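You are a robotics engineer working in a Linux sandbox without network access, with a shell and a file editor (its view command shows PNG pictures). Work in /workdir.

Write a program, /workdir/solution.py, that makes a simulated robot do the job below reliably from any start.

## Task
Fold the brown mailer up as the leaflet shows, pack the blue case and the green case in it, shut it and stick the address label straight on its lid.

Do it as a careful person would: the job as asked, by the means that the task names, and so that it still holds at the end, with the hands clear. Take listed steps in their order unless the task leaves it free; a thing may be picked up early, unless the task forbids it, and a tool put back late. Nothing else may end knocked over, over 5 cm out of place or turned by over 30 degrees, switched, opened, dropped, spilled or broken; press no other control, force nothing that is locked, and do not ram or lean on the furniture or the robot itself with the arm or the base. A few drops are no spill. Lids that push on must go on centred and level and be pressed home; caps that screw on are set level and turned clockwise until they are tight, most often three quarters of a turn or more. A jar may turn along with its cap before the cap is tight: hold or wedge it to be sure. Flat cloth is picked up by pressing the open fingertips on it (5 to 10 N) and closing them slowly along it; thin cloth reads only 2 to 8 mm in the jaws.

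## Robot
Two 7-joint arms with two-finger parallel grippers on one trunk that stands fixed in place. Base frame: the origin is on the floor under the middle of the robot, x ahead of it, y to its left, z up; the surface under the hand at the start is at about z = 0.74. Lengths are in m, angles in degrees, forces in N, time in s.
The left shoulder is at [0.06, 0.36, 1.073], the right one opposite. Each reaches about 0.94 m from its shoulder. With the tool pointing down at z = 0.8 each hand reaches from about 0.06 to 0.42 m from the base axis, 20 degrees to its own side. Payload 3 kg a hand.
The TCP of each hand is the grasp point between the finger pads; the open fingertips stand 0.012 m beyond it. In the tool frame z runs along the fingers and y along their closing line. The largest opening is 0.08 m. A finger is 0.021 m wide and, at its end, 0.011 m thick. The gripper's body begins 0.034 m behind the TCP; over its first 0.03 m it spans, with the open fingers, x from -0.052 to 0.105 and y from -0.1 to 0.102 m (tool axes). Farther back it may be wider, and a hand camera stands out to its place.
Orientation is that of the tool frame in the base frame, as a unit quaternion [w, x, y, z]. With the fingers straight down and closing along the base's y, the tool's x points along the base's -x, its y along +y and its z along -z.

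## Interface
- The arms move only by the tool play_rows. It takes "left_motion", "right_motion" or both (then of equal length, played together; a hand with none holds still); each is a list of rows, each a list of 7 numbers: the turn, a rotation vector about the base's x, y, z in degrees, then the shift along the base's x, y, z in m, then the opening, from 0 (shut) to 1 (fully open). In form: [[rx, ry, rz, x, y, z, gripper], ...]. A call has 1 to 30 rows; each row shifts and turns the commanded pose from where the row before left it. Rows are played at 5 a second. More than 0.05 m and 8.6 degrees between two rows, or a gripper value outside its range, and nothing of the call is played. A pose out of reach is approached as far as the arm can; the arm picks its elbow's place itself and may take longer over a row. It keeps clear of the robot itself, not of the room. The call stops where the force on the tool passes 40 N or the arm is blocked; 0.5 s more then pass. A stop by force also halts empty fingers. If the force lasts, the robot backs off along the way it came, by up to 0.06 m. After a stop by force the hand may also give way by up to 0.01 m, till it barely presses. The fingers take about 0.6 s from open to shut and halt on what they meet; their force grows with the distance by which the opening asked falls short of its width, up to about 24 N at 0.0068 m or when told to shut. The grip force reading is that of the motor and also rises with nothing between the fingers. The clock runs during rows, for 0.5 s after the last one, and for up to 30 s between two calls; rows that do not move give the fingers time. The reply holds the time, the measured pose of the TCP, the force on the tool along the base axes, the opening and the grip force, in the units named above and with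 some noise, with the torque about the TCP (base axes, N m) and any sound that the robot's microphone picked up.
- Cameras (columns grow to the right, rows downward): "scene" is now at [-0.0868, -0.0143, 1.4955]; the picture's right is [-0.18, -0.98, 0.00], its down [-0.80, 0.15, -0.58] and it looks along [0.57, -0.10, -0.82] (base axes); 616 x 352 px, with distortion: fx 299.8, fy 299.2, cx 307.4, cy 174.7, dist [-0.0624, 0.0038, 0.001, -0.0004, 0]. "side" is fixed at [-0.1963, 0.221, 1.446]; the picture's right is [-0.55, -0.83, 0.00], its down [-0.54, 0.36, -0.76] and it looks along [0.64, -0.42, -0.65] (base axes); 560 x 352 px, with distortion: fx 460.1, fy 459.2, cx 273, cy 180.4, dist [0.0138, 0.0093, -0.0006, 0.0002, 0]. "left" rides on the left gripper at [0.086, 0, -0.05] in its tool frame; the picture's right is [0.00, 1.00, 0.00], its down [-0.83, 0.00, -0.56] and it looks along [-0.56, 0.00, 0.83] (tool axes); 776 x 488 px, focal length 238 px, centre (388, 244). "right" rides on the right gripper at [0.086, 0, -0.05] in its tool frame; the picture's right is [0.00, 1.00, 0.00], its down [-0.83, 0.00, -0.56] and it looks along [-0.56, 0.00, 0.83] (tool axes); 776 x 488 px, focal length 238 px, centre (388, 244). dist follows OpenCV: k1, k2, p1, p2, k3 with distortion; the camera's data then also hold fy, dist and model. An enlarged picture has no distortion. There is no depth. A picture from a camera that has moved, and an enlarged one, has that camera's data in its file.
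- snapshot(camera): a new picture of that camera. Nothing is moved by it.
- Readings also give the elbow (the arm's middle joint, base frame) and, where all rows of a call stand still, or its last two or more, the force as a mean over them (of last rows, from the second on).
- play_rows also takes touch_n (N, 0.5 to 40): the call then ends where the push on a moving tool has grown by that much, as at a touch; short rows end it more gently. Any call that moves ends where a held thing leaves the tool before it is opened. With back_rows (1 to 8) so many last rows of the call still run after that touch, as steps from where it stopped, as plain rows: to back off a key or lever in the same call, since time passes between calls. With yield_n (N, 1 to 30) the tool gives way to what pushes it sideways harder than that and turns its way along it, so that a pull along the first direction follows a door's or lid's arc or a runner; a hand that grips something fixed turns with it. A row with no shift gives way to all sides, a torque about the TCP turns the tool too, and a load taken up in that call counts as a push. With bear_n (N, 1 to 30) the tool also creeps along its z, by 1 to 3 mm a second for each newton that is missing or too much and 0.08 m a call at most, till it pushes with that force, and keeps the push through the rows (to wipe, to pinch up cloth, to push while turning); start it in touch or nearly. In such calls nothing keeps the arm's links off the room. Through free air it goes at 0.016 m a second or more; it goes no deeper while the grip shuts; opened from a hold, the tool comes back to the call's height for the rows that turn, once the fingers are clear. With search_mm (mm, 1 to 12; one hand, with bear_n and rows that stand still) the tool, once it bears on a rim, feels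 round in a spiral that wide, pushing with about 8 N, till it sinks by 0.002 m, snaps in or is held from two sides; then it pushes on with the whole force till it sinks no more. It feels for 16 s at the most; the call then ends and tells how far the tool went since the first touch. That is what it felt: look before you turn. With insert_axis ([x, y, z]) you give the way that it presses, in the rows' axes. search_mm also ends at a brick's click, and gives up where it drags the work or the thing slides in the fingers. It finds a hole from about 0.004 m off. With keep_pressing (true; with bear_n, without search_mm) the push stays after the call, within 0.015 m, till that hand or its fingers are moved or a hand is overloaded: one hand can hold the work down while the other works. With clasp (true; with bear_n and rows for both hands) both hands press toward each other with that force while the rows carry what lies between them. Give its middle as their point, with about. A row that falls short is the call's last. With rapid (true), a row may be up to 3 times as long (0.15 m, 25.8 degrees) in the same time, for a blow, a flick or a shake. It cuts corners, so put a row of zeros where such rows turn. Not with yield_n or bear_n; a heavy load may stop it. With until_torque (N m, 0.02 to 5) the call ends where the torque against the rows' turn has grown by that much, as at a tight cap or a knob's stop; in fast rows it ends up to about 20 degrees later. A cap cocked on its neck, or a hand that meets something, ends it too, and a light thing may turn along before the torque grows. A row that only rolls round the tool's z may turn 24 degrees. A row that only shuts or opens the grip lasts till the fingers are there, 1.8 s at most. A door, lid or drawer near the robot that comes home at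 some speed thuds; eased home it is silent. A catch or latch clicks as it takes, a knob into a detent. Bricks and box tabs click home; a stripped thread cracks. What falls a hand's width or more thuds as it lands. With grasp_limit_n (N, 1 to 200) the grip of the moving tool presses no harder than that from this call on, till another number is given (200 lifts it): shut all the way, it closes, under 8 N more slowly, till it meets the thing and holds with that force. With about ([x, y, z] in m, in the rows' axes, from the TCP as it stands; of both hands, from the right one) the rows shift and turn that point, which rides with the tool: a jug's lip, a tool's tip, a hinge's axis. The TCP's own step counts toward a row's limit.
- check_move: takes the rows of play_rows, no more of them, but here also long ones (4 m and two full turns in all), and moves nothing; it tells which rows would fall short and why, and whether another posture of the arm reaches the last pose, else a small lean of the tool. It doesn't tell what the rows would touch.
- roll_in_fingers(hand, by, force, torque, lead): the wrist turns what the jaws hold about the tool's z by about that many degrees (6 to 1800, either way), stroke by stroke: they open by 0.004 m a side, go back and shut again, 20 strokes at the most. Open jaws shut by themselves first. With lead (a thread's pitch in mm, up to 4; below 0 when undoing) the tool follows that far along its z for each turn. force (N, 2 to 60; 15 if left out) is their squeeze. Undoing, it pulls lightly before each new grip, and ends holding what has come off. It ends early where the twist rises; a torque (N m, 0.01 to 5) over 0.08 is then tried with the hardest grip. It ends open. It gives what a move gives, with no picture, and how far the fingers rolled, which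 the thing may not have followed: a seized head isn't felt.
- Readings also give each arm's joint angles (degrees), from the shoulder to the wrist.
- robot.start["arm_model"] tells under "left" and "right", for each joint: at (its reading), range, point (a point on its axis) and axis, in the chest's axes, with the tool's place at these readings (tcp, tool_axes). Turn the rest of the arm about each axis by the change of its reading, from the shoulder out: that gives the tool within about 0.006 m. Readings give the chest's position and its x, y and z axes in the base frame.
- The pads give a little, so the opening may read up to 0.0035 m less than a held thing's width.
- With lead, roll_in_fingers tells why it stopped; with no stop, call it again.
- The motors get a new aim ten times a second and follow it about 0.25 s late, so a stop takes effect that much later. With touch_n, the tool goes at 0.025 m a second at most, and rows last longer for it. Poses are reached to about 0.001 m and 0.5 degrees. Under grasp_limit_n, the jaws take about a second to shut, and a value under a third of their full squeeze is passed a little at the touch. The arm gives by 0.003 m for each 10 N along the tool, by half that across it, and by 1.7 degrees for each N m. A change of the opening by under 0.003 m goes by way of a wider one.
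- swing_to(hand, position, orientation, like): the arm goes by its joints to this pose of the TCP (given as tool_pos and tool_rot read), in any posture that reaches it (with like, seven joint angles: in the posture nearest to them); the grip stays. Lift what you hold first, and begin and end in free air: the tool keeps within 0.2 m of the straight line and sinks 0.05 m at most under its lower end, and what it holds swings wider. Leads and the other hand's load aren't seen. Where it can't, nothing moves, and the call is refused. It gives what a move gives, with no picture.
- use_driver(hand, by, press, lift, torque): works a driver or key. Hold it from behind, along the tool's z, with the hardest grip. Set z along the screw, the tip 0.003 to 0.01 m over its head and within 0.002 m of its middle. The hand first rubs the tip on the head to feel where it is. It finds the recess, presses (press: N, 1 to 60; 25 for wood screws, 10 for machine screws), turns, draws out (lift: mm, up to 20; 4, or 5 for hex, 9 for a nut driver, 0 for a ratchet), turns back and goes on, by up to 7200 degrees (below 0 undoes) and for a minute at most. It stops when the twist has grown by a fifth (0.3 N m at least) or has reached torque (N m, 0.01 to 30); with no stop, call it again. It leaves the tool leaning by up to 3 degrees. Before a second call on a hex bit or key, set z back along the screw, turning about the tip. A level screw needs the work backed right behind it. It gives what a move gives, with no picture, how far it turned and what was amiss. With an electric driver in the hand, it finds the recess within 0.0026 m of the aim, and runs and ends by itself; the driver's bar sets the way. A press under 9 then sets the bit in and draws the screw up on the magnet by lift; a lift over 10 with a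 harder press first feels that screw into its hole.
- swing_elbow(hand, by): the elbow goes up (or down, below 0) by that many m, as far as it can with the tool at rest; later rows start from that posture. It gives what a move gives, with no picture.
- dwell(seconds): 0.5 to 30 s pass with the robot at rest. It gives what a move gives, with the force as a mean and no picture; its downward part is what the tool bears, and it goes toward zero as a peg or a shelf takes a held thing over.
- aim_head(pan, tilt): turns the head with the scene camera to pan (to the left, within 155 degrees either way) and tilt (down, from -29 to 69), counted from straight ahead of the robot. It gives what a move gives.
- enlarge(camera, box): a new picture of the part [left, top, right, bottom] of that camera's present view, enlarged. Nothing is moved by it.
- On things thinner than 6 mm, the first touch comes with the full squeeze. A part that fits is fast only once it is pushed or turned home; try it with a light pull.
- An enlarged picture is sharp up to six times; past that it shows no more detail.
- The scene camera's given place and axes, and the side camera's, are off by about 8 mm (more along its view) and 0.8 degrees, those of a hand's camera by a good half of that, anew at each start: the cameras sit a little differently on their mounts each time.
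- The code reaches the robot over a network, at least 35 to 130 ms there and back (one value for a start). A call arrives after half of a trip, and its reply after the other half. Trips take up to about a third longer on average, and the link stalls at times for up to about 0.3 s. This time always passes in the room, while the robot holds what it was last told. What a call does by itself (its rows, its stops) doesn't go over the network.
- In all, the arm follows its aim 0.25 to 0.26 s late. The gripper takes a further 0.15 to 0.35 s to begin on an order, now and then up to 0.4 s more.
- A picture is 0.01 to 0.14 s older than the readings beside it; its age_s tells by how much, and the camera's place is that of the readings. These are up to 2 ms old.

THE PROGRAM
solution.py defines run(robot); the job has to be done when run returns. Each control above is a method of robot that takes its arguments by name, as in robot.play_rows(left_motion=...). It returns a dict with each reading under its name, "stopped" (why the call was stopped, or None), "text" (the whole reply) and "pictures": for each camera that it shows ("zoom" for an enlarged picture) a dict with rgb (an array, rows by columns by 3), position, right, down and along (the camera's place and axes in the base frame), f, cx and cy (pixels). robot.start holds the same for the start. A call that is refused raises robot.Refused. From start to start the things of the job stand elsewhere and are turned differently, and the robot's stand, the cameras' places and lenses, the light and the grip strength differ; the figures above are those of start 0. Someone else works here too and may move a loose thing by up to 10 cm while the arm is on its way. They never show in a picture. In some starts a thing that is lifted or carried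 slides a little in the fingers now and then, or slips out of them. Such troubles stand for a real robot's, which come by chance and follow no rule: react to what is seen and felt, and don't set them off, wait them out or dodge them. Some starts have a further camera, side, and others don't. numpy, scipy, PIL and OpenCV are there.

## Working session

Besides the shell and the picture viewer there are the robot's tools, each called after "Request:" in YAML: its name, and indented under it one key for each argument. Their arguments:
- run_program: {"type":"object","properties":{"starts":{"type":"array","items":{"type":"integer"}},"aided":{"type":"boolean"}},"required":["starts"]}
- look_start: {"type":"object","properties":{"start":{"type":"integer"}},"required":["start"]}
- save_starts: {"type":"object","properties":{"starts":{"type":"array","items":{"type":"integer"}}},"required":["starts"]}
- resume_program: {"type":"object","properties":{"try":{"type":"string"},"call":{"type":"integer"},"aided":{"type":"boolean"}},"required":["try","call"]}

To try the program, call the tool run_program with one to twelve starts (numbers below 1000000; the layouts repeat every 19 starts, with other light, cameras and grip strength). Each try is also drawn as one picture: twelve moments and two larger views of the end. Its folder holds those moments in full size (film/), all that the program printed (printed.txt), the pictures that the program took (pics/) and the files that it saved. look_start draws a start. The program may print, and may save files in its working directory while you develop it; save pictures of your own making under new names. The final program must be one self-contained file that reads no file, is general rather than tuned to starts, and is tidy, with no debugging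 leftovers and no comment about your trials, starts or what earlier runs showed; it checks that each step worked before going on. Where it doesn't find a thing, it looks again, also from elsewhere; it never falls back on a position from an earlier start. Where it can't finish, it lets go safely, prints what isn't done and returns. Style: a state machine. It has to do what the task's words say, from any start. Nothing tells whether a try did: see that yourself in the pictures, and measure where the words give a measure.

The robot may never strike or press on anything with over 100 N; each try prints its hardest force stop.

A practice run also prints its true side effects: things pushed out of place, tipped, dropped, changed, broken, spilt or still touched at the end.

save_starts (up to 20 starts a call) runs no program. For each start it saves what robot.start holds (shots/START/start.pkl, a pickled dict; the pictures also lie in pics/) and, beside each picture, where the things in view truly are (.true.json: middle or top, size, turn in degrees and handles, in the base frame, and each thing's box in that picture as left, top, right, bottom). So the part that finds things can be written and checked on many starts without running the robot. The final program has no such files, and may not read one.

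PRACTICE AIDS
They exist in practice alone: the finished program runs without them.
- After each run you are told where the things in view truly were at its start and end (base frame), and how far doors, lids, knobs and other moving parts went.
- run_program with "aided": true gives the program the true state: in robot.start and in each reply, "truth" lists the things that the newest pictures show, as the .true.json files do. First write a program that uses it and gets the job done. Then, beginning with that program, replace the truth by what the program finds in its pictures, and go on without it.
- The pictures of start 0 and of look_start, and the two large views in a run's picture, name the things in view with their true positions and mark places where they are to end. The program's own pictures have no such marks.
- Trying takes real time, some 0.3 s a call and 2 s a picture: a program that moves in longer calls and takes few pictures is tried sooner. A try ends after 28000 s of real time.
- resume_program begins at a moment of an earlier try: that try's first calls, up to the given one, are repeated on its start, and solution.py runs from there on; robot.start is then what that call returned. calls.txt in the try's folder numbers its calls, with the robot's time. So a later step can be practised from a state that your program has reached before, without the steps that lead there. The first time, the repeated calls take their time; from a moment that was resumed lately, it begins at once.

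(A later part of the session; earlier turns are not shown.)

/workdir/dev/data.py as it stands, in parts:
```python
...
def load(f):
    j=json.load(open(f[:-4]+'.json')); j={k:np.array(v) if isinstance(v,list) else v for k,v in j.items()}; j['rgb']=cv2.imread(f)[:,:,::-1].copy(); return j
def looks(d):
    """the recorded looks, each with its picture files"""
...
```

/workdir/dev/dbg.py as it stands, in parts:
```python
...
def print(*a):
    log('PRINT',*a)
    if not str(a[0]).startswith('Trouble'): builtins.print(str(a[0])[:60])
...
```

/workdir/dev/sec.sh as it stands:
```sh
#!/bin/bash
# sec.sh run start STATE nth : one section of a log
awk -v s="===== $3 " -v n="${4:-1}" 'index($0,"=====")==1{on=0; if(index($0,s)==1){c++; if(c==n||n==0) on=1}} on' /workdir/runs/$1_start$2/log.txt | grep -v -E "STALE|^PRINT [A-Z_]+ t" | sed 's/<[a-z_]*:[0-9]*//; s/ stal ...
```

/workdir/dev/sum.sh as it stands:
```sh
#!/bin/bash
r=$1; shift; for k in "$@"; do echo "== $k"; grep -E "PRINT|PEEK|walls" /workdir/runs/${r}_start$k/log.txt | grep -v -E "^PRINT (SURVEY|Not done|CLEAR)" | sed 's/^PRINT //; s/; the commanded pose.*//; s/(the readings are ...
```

```bash
cd /workdir/dev; cat > /tmp/a.py <<'E'
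import pickle,sys
for k in sys.argv[1:]:
    L=pickle.load(open(f'/workdir/data/067/067_start{k}/looks.pkl','rb'))['looks']; last=None; print('##',k)
    for i,l in enumerate(L):
        N={t['name'][13:]:t for t in l['truth'] if t['name'].startswith('brown mailer')}
        g=lambda n:N[n]['now'] if n in N else None
        row=[g(f'{h} {p}') for h in('right','left') for p in('outer wall','wall top','inner wall')]+[g('tuck flap'),g('front wall')]
        if l['state'] in('RIGHT_WALL','TRIM'): continue
        if l['state']=='LEFT_WALL': break
        if row!=last and (l['state'] in('SURVEY','ARRANGE','TUCK_FLAP','RIGHT_EARS','RIGHT_FLAP','LEFT_EARS','LEFT_FLAP','FRONT_FLAP')) and (row[2] is not None or row[5] is not None): print(i,l['state'],l['by'],row,N.get('',{}).get('tilt'))
        last=row
E
python /tmp/a.py 2 8 | cut -c1-130
```

```text
## 2
0 SURVEY survey [None, None, -0.0, None, None, None, None, None] 0
17 ARRANGE drag [0.0, -0.0, -0.0, 0.0, None, None, None, 0.0] 0
18 ARRANGE drag [0.0, -0.0, None, 0.0, -0.0, 0.0, None, 0.0] 0
20 ARRANGE drag [0.0, -0.0, -0.0, 0.0, -0.0, 0.0, None, None] 0
21 ARRANGE drag [-0.0, 0.2, 0.0, -0.0, 0.2, 0.0, None, None] 0
22 FRONT_FLAP hold [None, None, 0.0, -0.0, 0.2, 0.0, None, 0.0] 0
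23 FRONT_FLAP hold [None, None, None, -0.0, 0.2, 0.0, -0.0, 0.0] 0
24 FRONT_FLAP raise_flap [-0.0, None, None, 0.1, 0.2, -0.0, None, 0.0] 0
25 FRONT_FLAP expect [0.0, None, None, 0.9, 0.2, -0.0, None, 38.0] 0
27 TUCK_FLAP hold [None, None, -0.0, 0.8, 0.2, -0.0, -0.0, None] 0
28 TUCK_FLAP hold [None, None, None, 0.8, 0.2, -0.0, -0.0, None] 0
29 TUCK_FLAP raise_flap [None, None, None, 0.8, 0.2, -0.0, 0.2, None] 0
30 TUCK_FLAP raise_tuck [0.0, None, None, 0.8, 0.2, -0.0, 0.2, None] 0
31 TUCK_FLAP raise_flap [None, None, None, 0.8, 0.2, -0.0, 0.2, None] 0
32 TUCK_FLAP raise_tuck [0.0, None, None, 0.7, 0.2, -0.0, 0.2, None] 0
33 TUCK_FLAP hold [None, None, -0.0, 0.6, 0.2, -0.0, None, 37.9] 0
34 TUCK_FLAP hold [None, None, None, 0.6, 0.2, -0.0, 0.2, 37.9] 0
35 TUCK_FLAP raise_flap [None, None, None, 0.6, 0.2, -0.0, 0.2, 37.8] 0
36 TUCK_FLAP raise_tuck [None, None, None, 0.6, 0.1, -0.0, -1.3, 37.8] 0
38 TUCK_FLAP raise_tuck [None, None, None, 0.6, 0.1, -0.0, 4.4, 37.8] 0
39 TUCK_FLAP hold [None, None, -0.0, 0.6, 0.1, -0.0, 4.4, None] 0
40 TUCK_FLAP hold [None, None, None, 0.6, 0.1, -0.0, 4.4, None] 0
41 TUCK_FLAP raise_flap [None, None, None, 0.5, 0.1, -0.0, 4.4, None] 2
42 TUCK_FLAP raise_tuck [None, None, None, 0.5, 0.1, -0.0, 38.8, None] 2
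55 RIGHT_EARS fold_ear [0.1, 0.2, 0.0, -0.0, -1.1, 1.3, None, None] 0
56 RIGHT_EARS expect [0.2, 0.2, 0.0, -0.2, -0.9, 1.3, None, None] 0
57 RIGHT_EARS fold_ear [0.1, 0.2, 0.0, -0.1, -1.0, 1.3, None, None] 0
58 RIGHT_EARS expect [-0.4, 1.2, 1.2, 0.1, -1.0, 1.2, None, None] 0
59 RIGHT_FLAP raise_flap [-0.1, 1.2, 1.2, -0.0, -1.1, 1.2, None, None] 0
60 RIGHT_FLAP raise_side [0.0, 27.9, 3.5, -0.2, -1.0, 1.3, None, None] 0
65 LEFT_EARS draw [None, None, None, 0.1, -1.1, 1.0, 0.4, 84.1] 0
66 LEFT_EARS draw [None, 88.3, None, -0.0, -0.2, 0.2, 0.4, 84.1] 0
67 LEFT_EARS hold [None, None, None, -0.0, -0.2, 0.2, 0.4, 84.1] 0
68 LEFT_EARS hold [89.4, 88.3, 91.0, -0.0, -0.2, 0.2, None, None] 0
69 LEFT_EARS fold_ear [89.5, 95.3, 84.0, None, -0.2, None, None, 84.7] 0
70 LEFT_EARS expect [89.5, 95.4, 83.9, -0.0, -0.2, 0.2, None, 84.9] 0
71 LEFT_EARS fold_ear [89.5, 95.4, 83.9, None, None, None, None, 84.9] 0
72 LEFT_EARS expect [89.5, 95.4, 83.8, -0.0, -0.2, 0.2, None, None] 0
73 LEFT_FLAP raise_flap [89.5, 95.4, 83.8, -0.0, -0.2, 0.2, None, 84.9] 0
74 LEFT_FLAP raise_side [89.5, 95.5, 83.8, 0.6, -0.6, -0.7, None, None] 0
75 LEFT_FLAP raise_flap [89.5, 95.5, 83.8, 0.6, -0.6, -0.7, None, 84.9] 0
76 LEFT_FLAP raise_side [89.5, 95.5, 83.8, 0.8, -0.8, -0.8, None, None] 0
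77 LEFT_FLAP raise_flap [89.5, 95.5, 83.8, 0.8, -0.8, -0.8, None, 85.0] 0
78 LEFT_FLAP raise_side [89.6, 95.4, 83.9, 0.3, -0.4, -0.3, None, 84.9] 0
80 LEFT_FLAP raise_side [89.6, 95.4, 83.9, 0.4, -0.3, -0.3, None, None] 0
81 LEFT_FLAP raise_flap [89.6, 95.4, 84.0, 0.4, -0.3, -0.3, None, 84.9] 0
82 LEFT_FLAP raise_side [89.7, 95.3, 84.0, 0.8, -0.8, -0.9, None, None] 0
83 LEFT_FLAP raise_flap [89.7, 95.3, 84.0, 0.8, -0.8, -0.9, None, 84.9] 0
84 LEFT_FLAP raise_side [89.6, 95.3, 84.0, 0.8, -0.7, -0.9, None, None] 0
## 8
0 SURVEY survey [-0.0, -0.0, -0.0, None, None, None, None, None] 0
18 ARRANGE drag [0.0, -0.0, -0.0, 0.0, -0.0, -0.0, None, None] 0
19 ARRANGE drag [-0.0, 0.2, -0.0, -0.0, 0.4, -0.0, None, None] 0
20 FRONT_FLAP hold [None, 0.2, -0.0, -0.0, 0.4, -0.0, None, 0.0] 0
21 FRONT_FLAP hold [None, None, None, -0.0, 0.4, -0.0, -0.0, 0.0] 0
22 FRONT_FLAP raise_flap [-0.0, None, None, 0.0, 0.4, -0.0, None, 0.0] 0
23 FRONT_FLAP expect [-0.1, None, None, 1.0, 0.4, -0.0, None, 37.1] 0
25 TUCK_FLAP hold [None, 0.1, -0.0, 0.8, 0.4, None, -0.0, None] 0
26 TUCK_FLAP hold [None, None, None, 0.8, 0.4, -0.0, -0.0, None] 0
27 TUCK_FLAP raise_flap [None, None, None, 0.8, 0.4, -0.0, 0.2, None] 0
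28 TUCK_FLAP raise_tuck [-0.0, None, None, 0.7, 0.3, -0.0, 0.5, None] 0
29 TUCK_FLAP raise_flap [None, None, None, 0.7, 0.3, -0.0, 0.5, None] 0
30 TUCK_FLAP raise_tuck [0.0, None, None, 0.7, 0.3, -0.0, 0.2, None] 0
31 TUCK_FLAP hold [None, None, -0.0, 0.6, 0.3, -0.0, None, 36.9] 0
32 TUCK_FLAP hold [None, None, None, 0.6, 0.3, -0.0, 0.2, 36.9] 0
34 TUCK_FLAP raise_tuck [None, None, None, 0.6, 0.3, -0.0, 3.8, 36.9] 0
36 TUCK_FLAP raise_tuck [None, None, None, 0.6, 0.3, -0.0, 32.2, 36.9] 0
49 RIGHT_EARS fold_ear [0.0, 0.1, -0.1, -0.0, -1.0, 1.2, None, 84.8] 0
50 RIGHT_EARS expect [0.0, 1.2, 1.0, -0.0, -1.0, 1.2, None, None] 0
52 RIGHT_EARS expect [0.0, 0.9, 1.2, -0.0, -1.0, 1.2, None, None] 0
54 RIGHT_FLAP raise_side [0.0, 28.5, 3.5, -0.3, -0.8, 1.2, None, None] 0
61 LEFT_EARS draw [None, None, None, 0.1, -1.0, 0.9, -0.7, 84.6] 0
62 LEFT_EARS draw [None, None, None, 0.1, -0.2, 0.1, -0.7, 84.6] 0
64 LEFT_EARS draw [None, None, None, 0.0, -0.1, 0.1, -0.7, 84.6] 0
65 LEFT_EARS hold [None, 89.3, None, 0.0, -0.1, 0.1, -0.7, 84.6] 0
66 LEFT_EARS hold [89.4, 89.3, 90.0, 0.0, -0.1, 0.1, None, None] 0
67 LEFT_EARS fold_ear [89.5, 95.1, 85.2, None, -0.1, None, None, 84.7] 0
68 LEFT_EARS expect [89.5, 95.2, 85.0, 0.1, -0.1, 0.1, None, 85.6] 0
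69 LEFT_EARS fold_ear [89.5, 95.2, 85.0, None, None, None, None, 85.6] 0
70 LEFT_EARS expect [89.5, 95.4, 84.8, 0.0, -0.1, 0.1, None, None] 0
71 LEFT_FLAP raise_flap [89.5, 95.4, 84.8, 0.0, -0.1, 0.1, None, 85.6] 0
72 LEFT_FLAP raise_side [89.6, 95.3, 84.6, 0.4, -0.4, -0.4, None, None] 0
73 LEFT_FLAP raise_flap [89.6, 95.3, 84.6, 0.4, -0.4, -0.4, None, 85.6] 0
74 LEFT_FLAP raise_side [89.6, 95.3, 84.5, 0.9, -0.7, -0.5, None, None] 0
75 LEFT_FLAP raise_flap [89.6, 95.3, 84.5, 0.9, -0.7, -0.5, None, 85.6] 0
76 LEFT_FLAP raise_side [89.7, 95.2, 84.4, -0.0, 1.6, -0.5, None, 85.5] 0
78 LEFT_FLAP raise_side [89.8, 95.2, 84.2, -0.0, 28.3, 4.5, None, None] 0
```

```bash
cd /workdir/dev; for k in 2 5 8 11 12 13 14 16 19 23 25 28; do echo -n "## $k"; ./sec.sh 067 $k TUCK_FLAP 0 170 | grep -E "=====|PEEK|raise_flap:1138|raise_flap:1117|look.*|Trouble" | awk '/=====/{printf "\n ="} /raise_flap:1117/{printf " ||"} /raise_flap:1138/{printf " z%s", $7} /PEEK/{a["tuck"]="?";a["lid"]="?";a["bw"]="?";for(i=3;i<=NF;i++) if($i ~ /^(tuck|lid|bw)=/) {split($i,b,"="); a[b[1]]=b[2]}; printf "(%s %s %s)",a["bw"],a["lid"],a["tuck"]}' | sed 's/\]//g' | cut -c1-200; echo; done
```

```text
## 2
 = || z47.5(-0.1 0.1 0.2) z53.6(-0.1 0.1 0.2) || z47.5(-0.1 0.1 0.2) z51.5(-0.1 0.1 0.2)
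 = || z38.7(-0.0 8.4 3.2) z54.0(-0.0 13.2 7.9) z66.4(-0.0 0.6 -1.3) || z37.9(-0.0 8.7 2.6) z53.9(-0.0 13.6 7.4) z68.4(-0.0 18.2 13.9)
 = || z46.7(-0.1 1.9 41.4) z59.8(-0.1 1.9 61.9)

## 5
 = || z46.1(-0.0 0.1 0.5) z52.5(-0.0 0.1 0.5) || z47.1(-0.1 0.1 0.2) z50.8(-0.1 0.1 0.2)
 =
 =
 = || z37.4(-0.0 8.2 3.1) z52.1(-0.0 13.1 7.0) z67.1(-0.0 17.4 13.7) || z37.3(-0.0 9.0 3.5) z52.3(-0.0 13.7 7.9) z68.4(-0.0 18.1 14.8)

## 8
 = || z44.0(-0.1 0.1 0.5) z53.1(-0.1 0.1 0.5) || z47.5(-0.1 0.1 0.2) z52.0(-0.1 0.1 0.2)
 = || z36.7(-0.0 8.0 2.9) z53.3(-0.0 13.1 7.4) z69.0(-0.0 18.4 12.1) || z38.1(-0.0 8.9 9.9) z53.0(-0.0 13.0 16.8) z66.9(-0.0 12.3 37.1)

## 11
 = || z46.9(-0.2 0.2 0.2) z53.3(-0.2 0.2 0.2) || z47.0(-0.2 0.2 0.2) z51.0(-0.2 0.2 0.2)
 = || z36.7(-0.0 8.3 3.2) z53.2(-0.0 13.8 7.3) z69.8(-0.0 18.8 12.5) || z39.0(-0.0 10.0 1.4) z53.9(-0.0 15.1 5.5) z69.1(-0.0 19.7 11.8)

## 12
 = || z46.5(-0.0 0.1 0.4) z52.7(-0.1 0.1 0.4) || z47.4(-0.1 0.1 0.2) z51.1(-0.1 0.1 0.2)
 = || z37.3(-0.1 8.5 3.1) z53.5(-0.1 13.4 7.2) z54.7(-0.1 0.3 0.7) || z37.1(-0.1 8.7 3.2) z52.5(-0.1 13.6 7.8) z68.1(-0.1 18.6 12.9)

## 13
 = || z47.5(-0.0 0.1 0.4) z52.3(-0.0 0.1 0.4) || z47.7(-0.1 0.1 0.2) z51.7(-0.1 0.1 0.2)
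 = || z37.4(-0.0 8.1 2.9) z53.8(-0.0 13.5 7.5) z69.2(-0.0 19.0 11.8) || z38.5(-0.0 8.8 10.9) z55.0(-0.0 13.1 17.5) z65.6(-0.0 11.1 40.5)

## 14
 = || z46.5(-0.1 0.1 0.5) z52.4(-0.1 0.1 0.5) || z47.1(-0.1 0.1 0.2) z50.3(-0.1 0.1 0.2)
 = || z37.5(-0.1 8.2 3.0) z51.6(-0.1 13.4 7.1) z67.7(-0.1 17.9 13.7) || z38.8(-0.1 8.8 10.4) z52.2(-0.1 12.4 18.3) z64.7(-0.1 10.7 41.1)

## 16
 = || z46.8(-0.1 0.1 0.2) z51.9(-0.1 0.1 0.2) || z47.1(-0.1 0.1 0.2) z51.1(-0.1 0.1 0.2)
 = || z37.4(-0.1 8.4 3.1) z53.1(-0.1 13.6 7.4) z69.4(-0.1 19.1 11.6) || z38.3(-0.1 6.9 32.2) z51.0(-0.1 8.9 45.0) z58.8(-0.1 9.3 63.7)

## 19
 =
 = || z37.5(-0.1 8.5 3.2) z53.5(-0.1 13.7 7.3) z68.6(-0.1 17.8 13.8) || z37.7(-0.1 8.6 11.8) z52.7(-0.1 12.4 19.4) z65.1(-0.1 10.4 42.5)

## 23
 = || z47.0(-0.1 0.1 0.3) z53.4(-0.1 0.1 0.3) || z46.8(-0.1 0.1 0.2) z50.9(-0.1 0.1 0.2)
 = || z36.8(-0.0 8.2 3.1) z50.6(-0.0 0.4 -0.1) z50.9(-0.0 0.4 -0.1) || z36.7(-0.0 8.2 3.1) z52.8(-0.0 13.4 7.5) z67.6(-0.1 17.2 15.0)
 =
 = || z37.0(-0.0 8.3 10.4) z51.4(-0.0 12.0 18.4) z65.7(-0.1 13.7 31.5)

## 25
 = || z45.8(-0.0 0.1 0.5) z51.9(-0.0 0.1 0.5) || z47.2(-0.1 0.1 0.2) z51.4(-0.1 0.1 0.2)
 = || z36.6(-0.1 8.4 3.0) z52.0(-0.1 13.4 7.3) z68.6(-0.1 18.8 11.9) || z38.3(-0.1 8.7 10.6) z53.4(-0.1 13.1 17.0) z64.9(-0.1 12.9 35.1)

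## 28
 =
 = || z36.6(-0.1 8.4 3.1) z52.5(-0.1 13.3 7.1) z68.9(-0.1 18.7 12.0) || z37.3(-0.1 6.2 34.0) z49.4(-0.1 7.8 48.2) z55.4(-0.1 7.8 66.2)
```

```bash
cd /workdir/dev; W=190 ./sum.sh 067 8 11 12 13 23 25 | grep -v PEEK | grep -v -E "^(ARRANGE|PLACE|TUCK_FLAP|LEFT_FLAP|FRONT_FLAP|TRIM|SQUARE t[0-9]+ #[0-9]+ @[-0-9 ]+$)" | grep -v -E "did not stay up"
```

```text
== 8
  ! the left  row 7 (left hand): the held thing left the tool
BACK_WALL t416 #341 @484 -82 -90 bw=85 tuck=-1 lbe=-12 rbe=-14 
FRONT_WALL t481 #388 @488 -28 -89 fw=84 bw=79 lfe=-14 rfe=-15 
RIGHT_EARS t517 #416 @480 -29 -92 bw=75 rfe=88 rbe=95 
RIGHT_FLAP t550 #442 @481 -29 -92 rwt=15 riw=18 TRUE riw:3.5 rwt:28.5
NUDGE t569 #459 @481 -29 -91 bw=87 
RIGHT_WALL t593 #471 @481 -29 -92 row=90 rwt=95 riw=85 TRUE riw:3.5 rwt:28.5
  ! the right  row 4 (right hand):  40 N 
RIGHT_WALL t641 #506 @481 -28 -91  TRUE rwt:89.3 rbe:89.3
LEFT_EARS t742 #582 @481 -84 -90 lfe=93 lbe=94 rlw=-5 TRUE rbe:89.3
LEFT_WALL t920 #719 @480 -86 -88 low=91 lwt=95 liw=85 TRUE lwt:84.5 rbe:89.3 liw:94.8
PACK t998 #779 @480 -86 -89 lid=-16 TRUE rbe:89.3 lwt:84.4
LEFT_WING t1026 #794 @475 -84 -85 lid=-6 llw=100 TRUE rbe:89.3 lwt:84.0
RIGHT_WING t1065 #825 @472 -87 -88 lid=-0 rlw=97 TRUE lbe:89.3
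TUCK t1102 #856 @495 -87 -88 tuck=40 TRUE lbe:89.3
SHUT t1132 #875 @496 -87 -88 lid=96 tuck=90 rwt=99 TRUE lbe:89.3 rwt:93.0
HOME t1149 #889 @496 -87 -88 lid=90 TRUE lbe:89.3 lid:95.7 rwt:92.8
label on lid [16.3 -2.3] 0.8
LABEL t1222 #930 @500 -85 -88  TRUE rwt:92.0 rbe:89.3
label on lid [15.9 -0.6] -0.4
PRESS t1278 #968 @501 -86 -87  TRUE rwt:92.0 rbe:89.3
The mailer is folded, packed, shut and labelled.
== 11
BACK_WALL t407 #333 @481 -31 -91 bw=86 tuck=1 lbe=-13 rbe=-13 
FRONT_WALL t465 #380 @489 -17 -90 fw=82 lfe=-13 rfe=-13 
RIGHT_EARS t501 #408 @478 -17 -94 bw=76 rfe=94 rbe=94 
RIGHT_FLAP t534 #435 @480 -17 -94 rwt=14 riw=18 TRUE riw:1.0 rwt:29.9
NUDGE t552 #452 @479 -18 -94 bw=87 
RIGHT_WALL t589 #476 @480 -18 -93 row=90 rwt=93 riw=85 TRUE rwt:87.3 riw:92.0 rbe:89.3
LEFT_EARS t664 #537 @488 -46 -89 lfe=93 lbe=93 rlw=-5 TRUE rbe:89.3
LEFT_WALL t820 #666 @488 -46 -88 low=90 lwt=95 liw=85 TRUE rbe:89.3
PACK t890 #723 @488 -47 -88 lid=-17 TRUE rbe:89.3
LEFT_WING t916 #738 @482 -44 -85 lid=-6 tuck=-3 llw=101 TRUE rbe:89.3 lwt:89.7
RIGHT_WING t953 #769 @478 -47 -89 lid=-0 rlw=95 
TUCK t988 #800 @505 -51 -89 tuck=40 
SHUT t1016 #819 @508 -51 -87 lid=98 tuck=90 TRUE tuck:84.7
HOME t1034 #833 @508 -51 -87 lid=91 
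label on lid [15.1 11.7] 0.1
LABEL t1109 #877 @512 -53 -88  
label on lid [15.1 13.2] 0.1
PRESS t1163 #915 @512 -52 -88  
The mailer is folded, packed, shut and labelled.
== 12
BACK_WALL t439 #338 @479 -25 -92 bw=85 tuck=-1 lbe=-14 rbe=-14 
FRONT_WALL t503 #385 @486 17 -89 fw=84 bw=81 lfe=-15 rfe=-14 TRUE e[-0.5  1.8  0.6]
RIGHT_EARS t541 #413 @477 16 -93 bw=74 rfe=90 rbe=93 
RIGHT_FLAP t577 #440 @478 16 -92 rwt=16 riw=20 TRUE riw:3.7 rwt:27.9
NUDGE t598 #457 @478 16 -92 bw=87 
RIGHT_WALL t635 #481 @478 15 -92 row=88 rwt=95 riw=85 
LEFT_EARS t716 #542 @479 -42 -90 lfe=93 lbe=90 
LEFT_WALL t817 #617 @480 -43 -90 low=90 lwt=95 liw=85 TRUE e[-0.3  1.9  0.5]
PACK t897 #677 @479 -43 -89 lid=-15 TRUE lwt:89.9
LEFT_WING t924 #692 @474 -41 -86 lid=-5 tuck=-5 llw=101 TRUE lwt:89.5
RIGHT_WING t962 #723 @470 -43 -89 rlw=97 
TUCK t999 #754 @498 -45 -85 lid=-0 tuck=40 
SHUT t1028 #773 @499 -45 -84 lid=96 tuck=90 
HOME t1047 #787 @499 -45 -84 lid=88 TRUE lid:93.6
label on lid [16.5  7.2] 0.4
LABEL t1121 #828 @494 -46 -87  
label on lid [16.6  9.9] 0.1
PRESS t1176 #866 @494 -45 -87  
The mailer is folded, packed, shut and labelled.
== 13
  ! the front wall stands at only 19 degrees
BACK_WALL t548 #415 @509 -93 -94 bw=86 lid=7 tuck=0 lbe=-12 rbe=-14 
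FRONT_WALL t608 #462 @514 -74 -90 fw=84 bw=81 lfe=-14 rfe=-15 
RIGHT_EARS t646 #490 @506 -75 -93 bw=76 rfe=93 rbe=96 
RIGHT_FLAP t680 #516 @507 -74 -93 rwt=15 riw=20 TRUE riw:4.6 rwt:27.8
NUDGE t699 #533 @507 -75 -93 bw=87 
RIGHT_WALL t737 #557 @508 -75 -93 row=90 rwt=96 riw=85 TRUE rwt:90.4 rbe:89.3
LEFT_EARS t816 #618 @513 -91 -89 lfe=92 lbe=94 rlw=-5 TRUE rbe:89.3
LEFT_WALL t981 #746 @514 -92 -89 low=90 lwt=95 liw=85 TRUE lwt:89.8 rbe:89.3 lbe:89.3
PACK t1056 #803 @513 -92 -89 lid=-16 TRUE rbe:89.3 lwt:89.7
LEFT_WING t1078 #818 @508 -90 -85 lid=-5 llw=98 TRUE rbe:89.3 lwt:88.9
RIGHT_WING t1115 #849 @504 -92 -89 lid=-0 tuck=-5 rlw=96 TRUE lbe:89.3
TUCK t1154 #880 @529 -93 -89 bw=83 tuck=42 TRUE lbe:89.3
SHUT t1184 #899 @528 -93 -89 bw=92 lid=96 tuck=90 TRUE lbe:89.4 lid:83.1
HOME t1202 #913 @529 -93 -89 lid=88 TRUE lbe:89.4
label on lid [19.6 18.8] 0.2
LABEL t1270 #954 @529 -92 -89 bw=88 TRUE rbe:89.3
label on lid [19.8 24. ] 1.8
PRESS t1326 #992 @531 -92 -89  TRUE rbe:89.3
The mailer is folded, packed, shut and labelled.
== 23
  ! the left  row 3 (left hand): the held thing left the tool
  ! the left  row 5 (right hand):  40 N 
BACK_WALL t510 #415 @366 41 -87 bw=84 lid=7 tuck=0 lbe=-12 rbe=-14 
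FRONT_WALL t606 #493 @465 36 -93 fw=82 lfe=-12 rfe=-12 
RIGHT_EARS t628 #510 @463 35 -94 bw=78 rfe=92 
  ! the right  row 3 (right hand): the arm was blocked (hand on something outside)
RIGHT_EARS t645 #525 @463 35 -94  
  ! the right  row 3 (right hand): the arm was blocked (hand on something outside)
RIGHT_EARS t661 #540 @463 35 -94  
  ! the right  row 3 (right hand): the arm was blocked
RIGHT_EARS t689 #566 @463 37 -94 bw=85 rbe=92 
RIGHT_FLAP t724 #593 @464 37 -94 lid=2 rwt=14 riw=18 TRUE riw:3.6 rwt:27.6
NUDGE t742 #610 @464 36 -94  
RIGHT_WALL t781 #634 @464 37 -94 row=90 rwt=98 riw=85 TRUE rwt:91.5
LEFT_EARS t882 #711 @472 -38 -89 lfe=94 lbe=91 
LEFT_WALL t1004 #807 @473 -39 -89 low=91 lwt=95 liw=85 TRUE lwt:80.7 liw:98.5 lfe:89.3
PACK t1070 #857 @472 -39 -89 lid=-15 
  ! the left  row 15 (left hand): the held thing left the tool
PACK t1091 #879 @472 -40 -89  
  ! the left  row 3 (left hand): the held thing left the tool
PACK t1124 #912 @471 -40 -88  TRUE lwt:80.7 lfe:89.3
LEFT_WING t1150 #927 @465 -38 -84 lid=-6 llw=103 TRUE lwt:80.4
RIGHT_WING t1187 #958 @462 -40 -88 lid=-0 rlw=95 TRUE lfe:89.3
TUCK t1222 #989 @487 -41 -88 tuck=42 TRUE lfe:89.3
SHUT t1250 #1008 @489 -42 -88 fw=87 bw=91 lid=97 tuck=90 TRUE lfe:89.3
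HOME t1269 #1022 @489 -41 -88 lid=87 TRUE lfe:89.3 lid:92.5 rwt:93.3
label on lid [ 19.1 -14.5] -0.3
LABEL t1346 #1068 @498 -40 -88  TRUE rwt:92.7
label on lid [ 18.7 -13. ] -0.4
PRESS t1400 #1106 @499 -40 -88 tuck=86 TRUE rwt:92.7
The mailer is folded, packed, shut and labelled.
== 25
  ! the front wall stands at only 19 degrees
BACK_WALL t446 #366 @561 -80 -101 bw=86 lid=4 tuck=1 lbe=-13 rbe=-13 
FRONT_WALL t512 #414 @563 8 -89 fw=85 bw=77 lfe=-16 rfe=-16 
RIGHT_EARS t547 #442 @554 9 -93 rfe=93 rbe=94 
RIGHT_FLAP t579 #468 @555 9 -93 rwt=13 riw=17 TRUE riw:3.1 rwt:27.6
NUDGE t597 #485 @555 9 -93 bw=86 
RIGHT_WALL t635 #510 @556 9 -93 row=90 rwt=99 riw=85 TRUE rwt:91.0 rbe:89.3
LEFT_EARS t712 #571 @560 -55 -89 lfe=92 lbe=91 TRUE rwt:95.0
LEFT_WALL t891 #722 @561 -56 -90 low=90 lwt=95 liw=85 TRUE rwt:95.5 lwt:89.6 rbe:89.4
PACK t962 #779 @562 -56 -89 lid=-17 TRUE rwt:94.8 rbe:89.5 lwt:89.5
LEFT_WING t989 #794 @557 -55 -86 lid=-4 tuck=-5 llw=100 TRUE rwt:95.4 rbe:89.3 lwt:88.9
RIGHT_WING t1026 #825 @554 -56 -90 lid=-0 rlw=97 TRUE rwt:94.1
TUCK t1063 #856 @574 -57 -90 tuck=40 
SHUT t1093 #875 @575 -57 -89 bw=91 lid=96 tuck=90 TRUE rwt:93.1
HOME t1110 #889 @575 -56 -89 lid=89 TRUE lid:94.3 rwt:92.8
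label on lid [18.4 -2.5] -0.1
LABEL t1177 #930 @575 -56 -90  TRUE rwt:90.0 rbe:89.3 lid:95.0
label on lid [18.1  0.5] -0.0
PRESS t1232 #968 @576 -56 -90 bw=86 TRUE rwt:90.0 rbe:89.3
The mailer is folded, packed, shut and labelled.
```

```bash
cd /workdir/dev; for k in 13 23 8; do ./sec.sh 067 $k LABEL 0 210; done; cat /workdir/runs/067_start13/printed.txt | tail -30 | cut -c1-250
```

```text
===== LABEL call 913
914 t1204 let_go:1088 L p[-130 -23 88.1] F[0 1 0] w51.8
915 t1206 rise:1016 L p[-130 -24 249.0] F[0 0 0] w79.8
916 t1209 swing:237 L p[-435 -91 281.7] F[-1  0 -1] w79.8 q[ -8 -28  11 154   6  54 -47]
   find_label 109 #918 m0.91 cpu1.8 () [ 661.6 -469.2] -90.1 err [0.6 0.8] -0.1 z75 tilt0
919 t1219 rise:1016 R p[16 -23 252.8] F[1 0 1] w60.5
920 t1223 swing:237 R p[379 98 155.2] F[1 0 0] w60.5 q[ -8  18   4 131  65   1  22]
   find_label 110 #922 m0.95 cpu2.1 () [ 662.  -470.1] -90.1 err [ 1.  -0.1] -0.1 z75 tilt0
923 t1226 take_label:1512 R p[378 99 122.7] F[0 0 1] w60.5
   find_label 111 #925 m0.93 cpu1.5 () [ 660.3 -470.3] -90.4 err [-0.7 -0.3] -0.4 z75 tilt0
926 t1230 take_label:1514 R p[379 112 84.1] F[ 0 -1  0] w60.5
927 t1231 take_label:1516 R p[379 112 84.0] F[0 0 0] w44.7
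928 t1232 take_label:1516 R p[381 108 87.8] F[ 0 -2  0] w30.9
929 t1233 take_label:1516 R p[379 104 91.1] F[ 0  0 -1] w15.7
930 t1234 take_label:1516 R p[379 105 91.8] F[ 0 -2  2] w0.2
931 t1237 take_label:1517 R p[379 113 152.2] F[1 0 0] w0.2
932 t1238 lay_label:1530 R p[339 114 181.4] F[0 1 0] w0.2
933 t1244 swing:237 R p[18 -22 187.2] F[0 0 0] w0.2 q[116  29 -74 146  55   7  85]
   look 112 #936 m0.97 cpu0.2 @529 -93 -88.8 fw=86 bw=91 lid=88 tuck=88 lfe=93 lbe=96 low=90 lwt=95 liw=85 llw=96 rfe=93 rbe=96 row=90 rwt=97 riw=85 rlw=96
937 t1246 lay_label:1534 R p[19 -22 137.1] F[ 0 -1  0] w0.2
   look 113 #940 m0.95 cpu0.2 @529 -93 -89.0 fw=84 bw=91 lid=88 tuck=88 lfe=93 lbe=96 low=90 lwt=95 liw=85 llw=96 rfe=93 rbe=96 row=88 rwt=97 riw=85 rlw=96
941 t1251 lay_label:1536 R p[20 -6 92.6] F[0 0 0] w0.2
942 t1252 lay_label:1537 R p[19 5 87.5] F[-1  0  1] w22.5
943 t1254 bear:993 R p[20 4 82.1] F[-1 -1  3] w22.1
944 t1256 bear:993 R p[19 6 79.5] F[ 1 -3  8] w21.7
945 t1257 lay_label:1542 R p[19 3 80.4] F[1 1 8] w29.4
946 t1259 lay_label:1542 R p[19 1 81.8] F[ 1  2 12] w37.4
947 t1260 lay_label:1542 R p[19 -6 82.3] F[ 0 -2 13] w47.2
948 t1261 lay_label:1542 R p[20 -10 84.8] F[1 2 9] w59.3
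949 t1263 lay_label:1543 R p[18 -12 119.5] F[0 0 0] w59.6
950 t1265 rise:1016 R p[20 -12 251.0] F[0 0 0] w79.7
951 t1270 swing:237 R p[245 -104 281.3] F[ 0  0 -1] w79.7 q[ -7 -28  10 154   6  54 -47]
PRINT label on lid [19.6 18.8] 0.2
   find_stuck_label 114 #954 m0.89/0.66 cpu0.5 @529 -92 -89.0 fw=84 bw=88 lid=88 tuck=88 lfe=93 lbe=96 low=90 lwt=95 liw=85 llw=96 rfe=93 rbe=96 row=90 rwt=97 riw=85 rlw=96 TRUE rbe:89.3 () [ 547.7 -111.5] -88.
===== LABEL call 1022
1023 t1270 let_go:1088 L p[-132 -24 88.9] F[ 0  0 -1] w52.0
1024 t1273 rise:1016 L p[-133 -25 249.4] F[ 0 -1  0] w80.0
1025 t1276 swing:237 L p[-383 -42 282.2] F[-1  0  0] w80.0 q[ -7 -28  10 154   6  54 -47]
   find_label 126 #1027 m0.91 cpu3.1 () [ 518.2 -370.2] -79.8 err [0.2 0.8] 0.2 z75 tilt0
1028 t1290 rise:1016 R p[16 -25 248.3] F[0 0 0] w59.7
1029 t1294 swing:237 R p[334 -12 154.1] F[0 0 0] w59.7 q[  0   2   9 149 116   1 -27]
   find_label 127 #1031 m0.94 cpu3.0 () [ 517.6 -370.5] -79.9 err [-0.4  0.5] 0.1 z75 tilt0
1032 t1298 take_label:1512 R p[333 -12 119.7] F[0 0 0] w59.7
   find_label 128 #1034 m0.92 cpu2.9 () [ 517.9 -369.6] -79.6 err [-0.1  1.4] 0.4 z75 tilt0
1035 t1303 take_label:1514 R p[332 3 83.6] F[0 1 0] w59.7
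1036 t1304 take_label:1516 R p[331 3 83.7] F[0 0 1] w43.8
1037 t1306 take_label:1516 R p[333 -1 87.8] F[0 0 0] w30.2
1038 t1306 take_label:1516 R p[333 -4 90.2] F[0 0 0] w15.8
1039 t1308 take_label:1516 R p[333 -5 92.0] F[0 0 3] w0.3
1040 t1311 take_label:1517 R p[331 5 151.5] F[-1  1  0] w0.3
1041 t1312 lay_label:1530 R p[291 7 180.3] F[1 0 0] w0.3
1042 swing_to ['swing:237', 'lay_label:1531'] REFUSED it found no way there; nothing moved
1043 swing_to ['swing:237', 'lay_label:1531'] REFUSED it found no way there; nothing moved
1044 swing_to ['swing:237', 'lay_label:1531'] REFUSED it found no way there; nothing moved
1045 swing_to ['swing:237', 'lay_label:1531'] REFUSED it found no way there; nothing moved
1046 t1318 swing:237 R p[-120 -17 188.1] F[0 0 0] w0.3 q[122  47 -70 127  47  23 112]
1047 t1320 swing:238 R p[19 -20 188.3] F[-1  0  0] w0.3
   look 129 #1050 m0.97 cpu0.3 @489 -40 -87.6 fw=85 bw=92 lid=87 tuck=88 lfe=95 lbe=90 low=91 lwt=96 liw=85 llw=103 rfe=91 rbe=92 row=89 rwt=98 riw=85 rlw=96 TRUE lid:92.5 rwt:93.3
1051 t1322 lay_label:1534 R p[18 -22 136.0] F[0 0 0] w0.3
   look 130 #1054 m0.96 cpu0.4 @489 -40 -87.5 fw=85 bw=92 lid=87 tuck=88 lfe=95 lbe=90 low=92 lwt=96 liw=85 llw=103 rfe=91 rbe=92 row=89 rwt=98 riw=85 rlw=96 TRUE lid:92.5 rwt:93.3
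1055 t1327 lay_label:1536 R p[20 -6 92.7] F[0 0 0] w0.3
1056 t1328 lay_label:1537 R p[19 3 88.6] F[0 2 0] w22.4
1057 t1331 bear:993 R p[18 3 79.7] F[0 0 0] w22.4
1058 t1332 bear:993 R p[17 4 78.3] F[ 1 -4  8] w21.7
1059 t1334 lay_label:1542 R p[18 1 79.6] F[1 2 9] w29.5
1060 t1335 lay_label:1542 R p[17 -3 80.0] F[ 1  2 11] w37.6
1061 t1336 lay_label:1542 R p[18 -7 81.5] F[ 0  0 12] w47.7
1062 t1337 lay_label:1542 R p[18 -12 82.9] F[ 1  2 10] w59.9
1063 t1340 lay_label:1543 R p[18 -16 121.2] F[ 0  0 -1] w60.0
1064 t1341 rise:1016 R p[19 -16 255.6] F[-1  1 -1] w80.1
1065 t1346 swing:237 R p[298 -70 280.9] F[1 1 0] w80.1 q[ -7 -28  10 154   6  54 -47]
PRINT label on lid [ 19.1 -14.5] -0.3
   find_stuck_label 131 #1068 m0.98/0.89 cpu0.6 @498 -40 -87.6 fw=85 bw=89 lid=87 tuck=86 lfe=95 lbe=90 low=91 lwt=96 liw=85 llw=103 rfe=91 rbe=92 row=89 rwt=98 riw=85 rlw=96 TRUE rwt:92.7 () [484.  -59.7] -87.
===== LABEL call 889
890 t1151 let_go:1088 L p[-131 -23 87.9] F[-1  1  0] w52.2
891 t1153 rise:1016 L p[-131 -23 247.7] F[0 0 0] w80.1
892 t1157 swing:237 L p[-429 -51 281.0] F[0 0 0] w80.1 q[ -8 -28  11 154   6  54 -47]
   find_label 107 #894 m0.91 cpu2.0 () [ 650.2 -472. ] -63.1 err [0.2 1. ] -0.1 z75 tilt0
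895 t1169 rise:1016 R p[14 -20 250.2] F[0 1 0] w60.3
896 t1172 swing:237 R p[395 113 154.3] F[0 0 0] w60.3 q[ -6  17   0 131  78   7 -17]
   find_label 108 #898 m0.94 cpu1.6 () [ 649.5 -473.7] -63.2 err [-0.5 -0.7] -0.2 z75 tilt0
899 t1175 take_label:1512 R p[397 111 119.7] F[0 0 1] w60.3
   find_label 109 #901 m0.91 cpu2.2 () [ 651.  -473.9] -63.1 err [ 1.  -0.9] -0.1 z75 tilt0
902 t1179 take_label:1514 R p[396 129 83.1] F[0 0 0] w60.3
903 t1181 take_label:1516 R p[396 128 82.9] F[0 0 0] w44.7
904 t1182 take_label:1516 R p[399 126 87.7] F[1 0 0] w30.4
905 t1183 take_label:1516 R p[398 122 90.1] F[-1  0  0] w16.5
906 t1184 take_label:1516 R p[400 122 91.8] F[0 1 0] w0.4
907 t1188 take_label:1517 R p[395 131 151.3] F[0 0 0] w0.4
908 t1189 lay_label:1530 R p[357 131 182.3] F[0 0 0] w0.4
909 t1195 swing:237 R p[18 -17 186.9] F[0 0 0] w0.4 q[128  44 -81 147  49  19  99]
   look 110 #912 m0.96 cpu0.5 @496 -85 -87.8 fw=85 bw=88 lid=90 tuck=88 lfe=93 lbe=96 low=91 lwt=95 liw=85 llw=101 rfe=88 rbe=96 row=87 rwt=99 riw=85 rlw=96 TRUE e[-1.9  0.6  0.2] lid:95.6 rwt:92.8
913 t1197 lay_label:1534 R p[17 -18 136.7] F[0 0 0] w0.4
   look 111 #916 m0.94 cpu0.3 @497 -84 -87.6 fw=86 bw=88 lid=90 tuck=88 lfe=93 lbe=96 low=91 lwt=95 liw=85 llw=101 rfe=88 rbe=96 row=87 rwt=99 riw=85 rlw=96 TRUE e[-3.2  0.6  0.4] lid:95.6 rwt:92.8
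917 t1203 lay_label:1536 R p[18 -1 91.0] F[0 0 0] w0.4
918 t1204 lay_label:1537 R p[19 8 88.8] F[1 0 0] w22.5
919 t1207 bear:993 R p[18 9 80.4] F[-1 -1  1] w22.5
920 t1208 bear:993 R p[18 8 78.2] F[ 2 -2  7] w21.7
921 t1210 lay_label:1542 R p[16 8 80.5] F[ 1  1 10] w29.8
922 t1211 lay_label:1542 R p[18 2 81.5] F[ 0  2 10] w37.5
923 t1212 lay_label:1542 R p[17 -2 82.4] F[ 1  1 10] w48.0
924 t1213 lay_label:1542 R p[17 -7 85.7] F[ 1  3 10] w60.1
925 t1216 lay_label:1543 R p[17 -10 119.9] F[1 0 0] w59.8
926 t1217 rise:1016 R p[16 -8 249.6] F[-1  0  0] w80.0
927 t1222 swing:237 R p[253 -77 281.6] F[0 0 0] w80.0 q[ -7 -28  10 154   6  54 -47]
PRINT label on lid [16.3 -2.3] 0.8
   find_stuck_label 112 #930 m0.97/0.93 cpu0.5 @500 -85 -87.5 fw=86 bw=85 lid=90 tuck=88 lfe=93 lbe=96 low=90 lwt=95 liw=85 llw=101 rfe=88 rbe=96 row=89 rwt=99 riw=85 rlw=96 TRUE rwt:92.0 rbe:89.3 () [ 498.5 -1
label on lid [19.6 18.8] 0.2
label on lid [19.8 24. ] 1.8
The mailer is folded, packed, shut and labelled.
```

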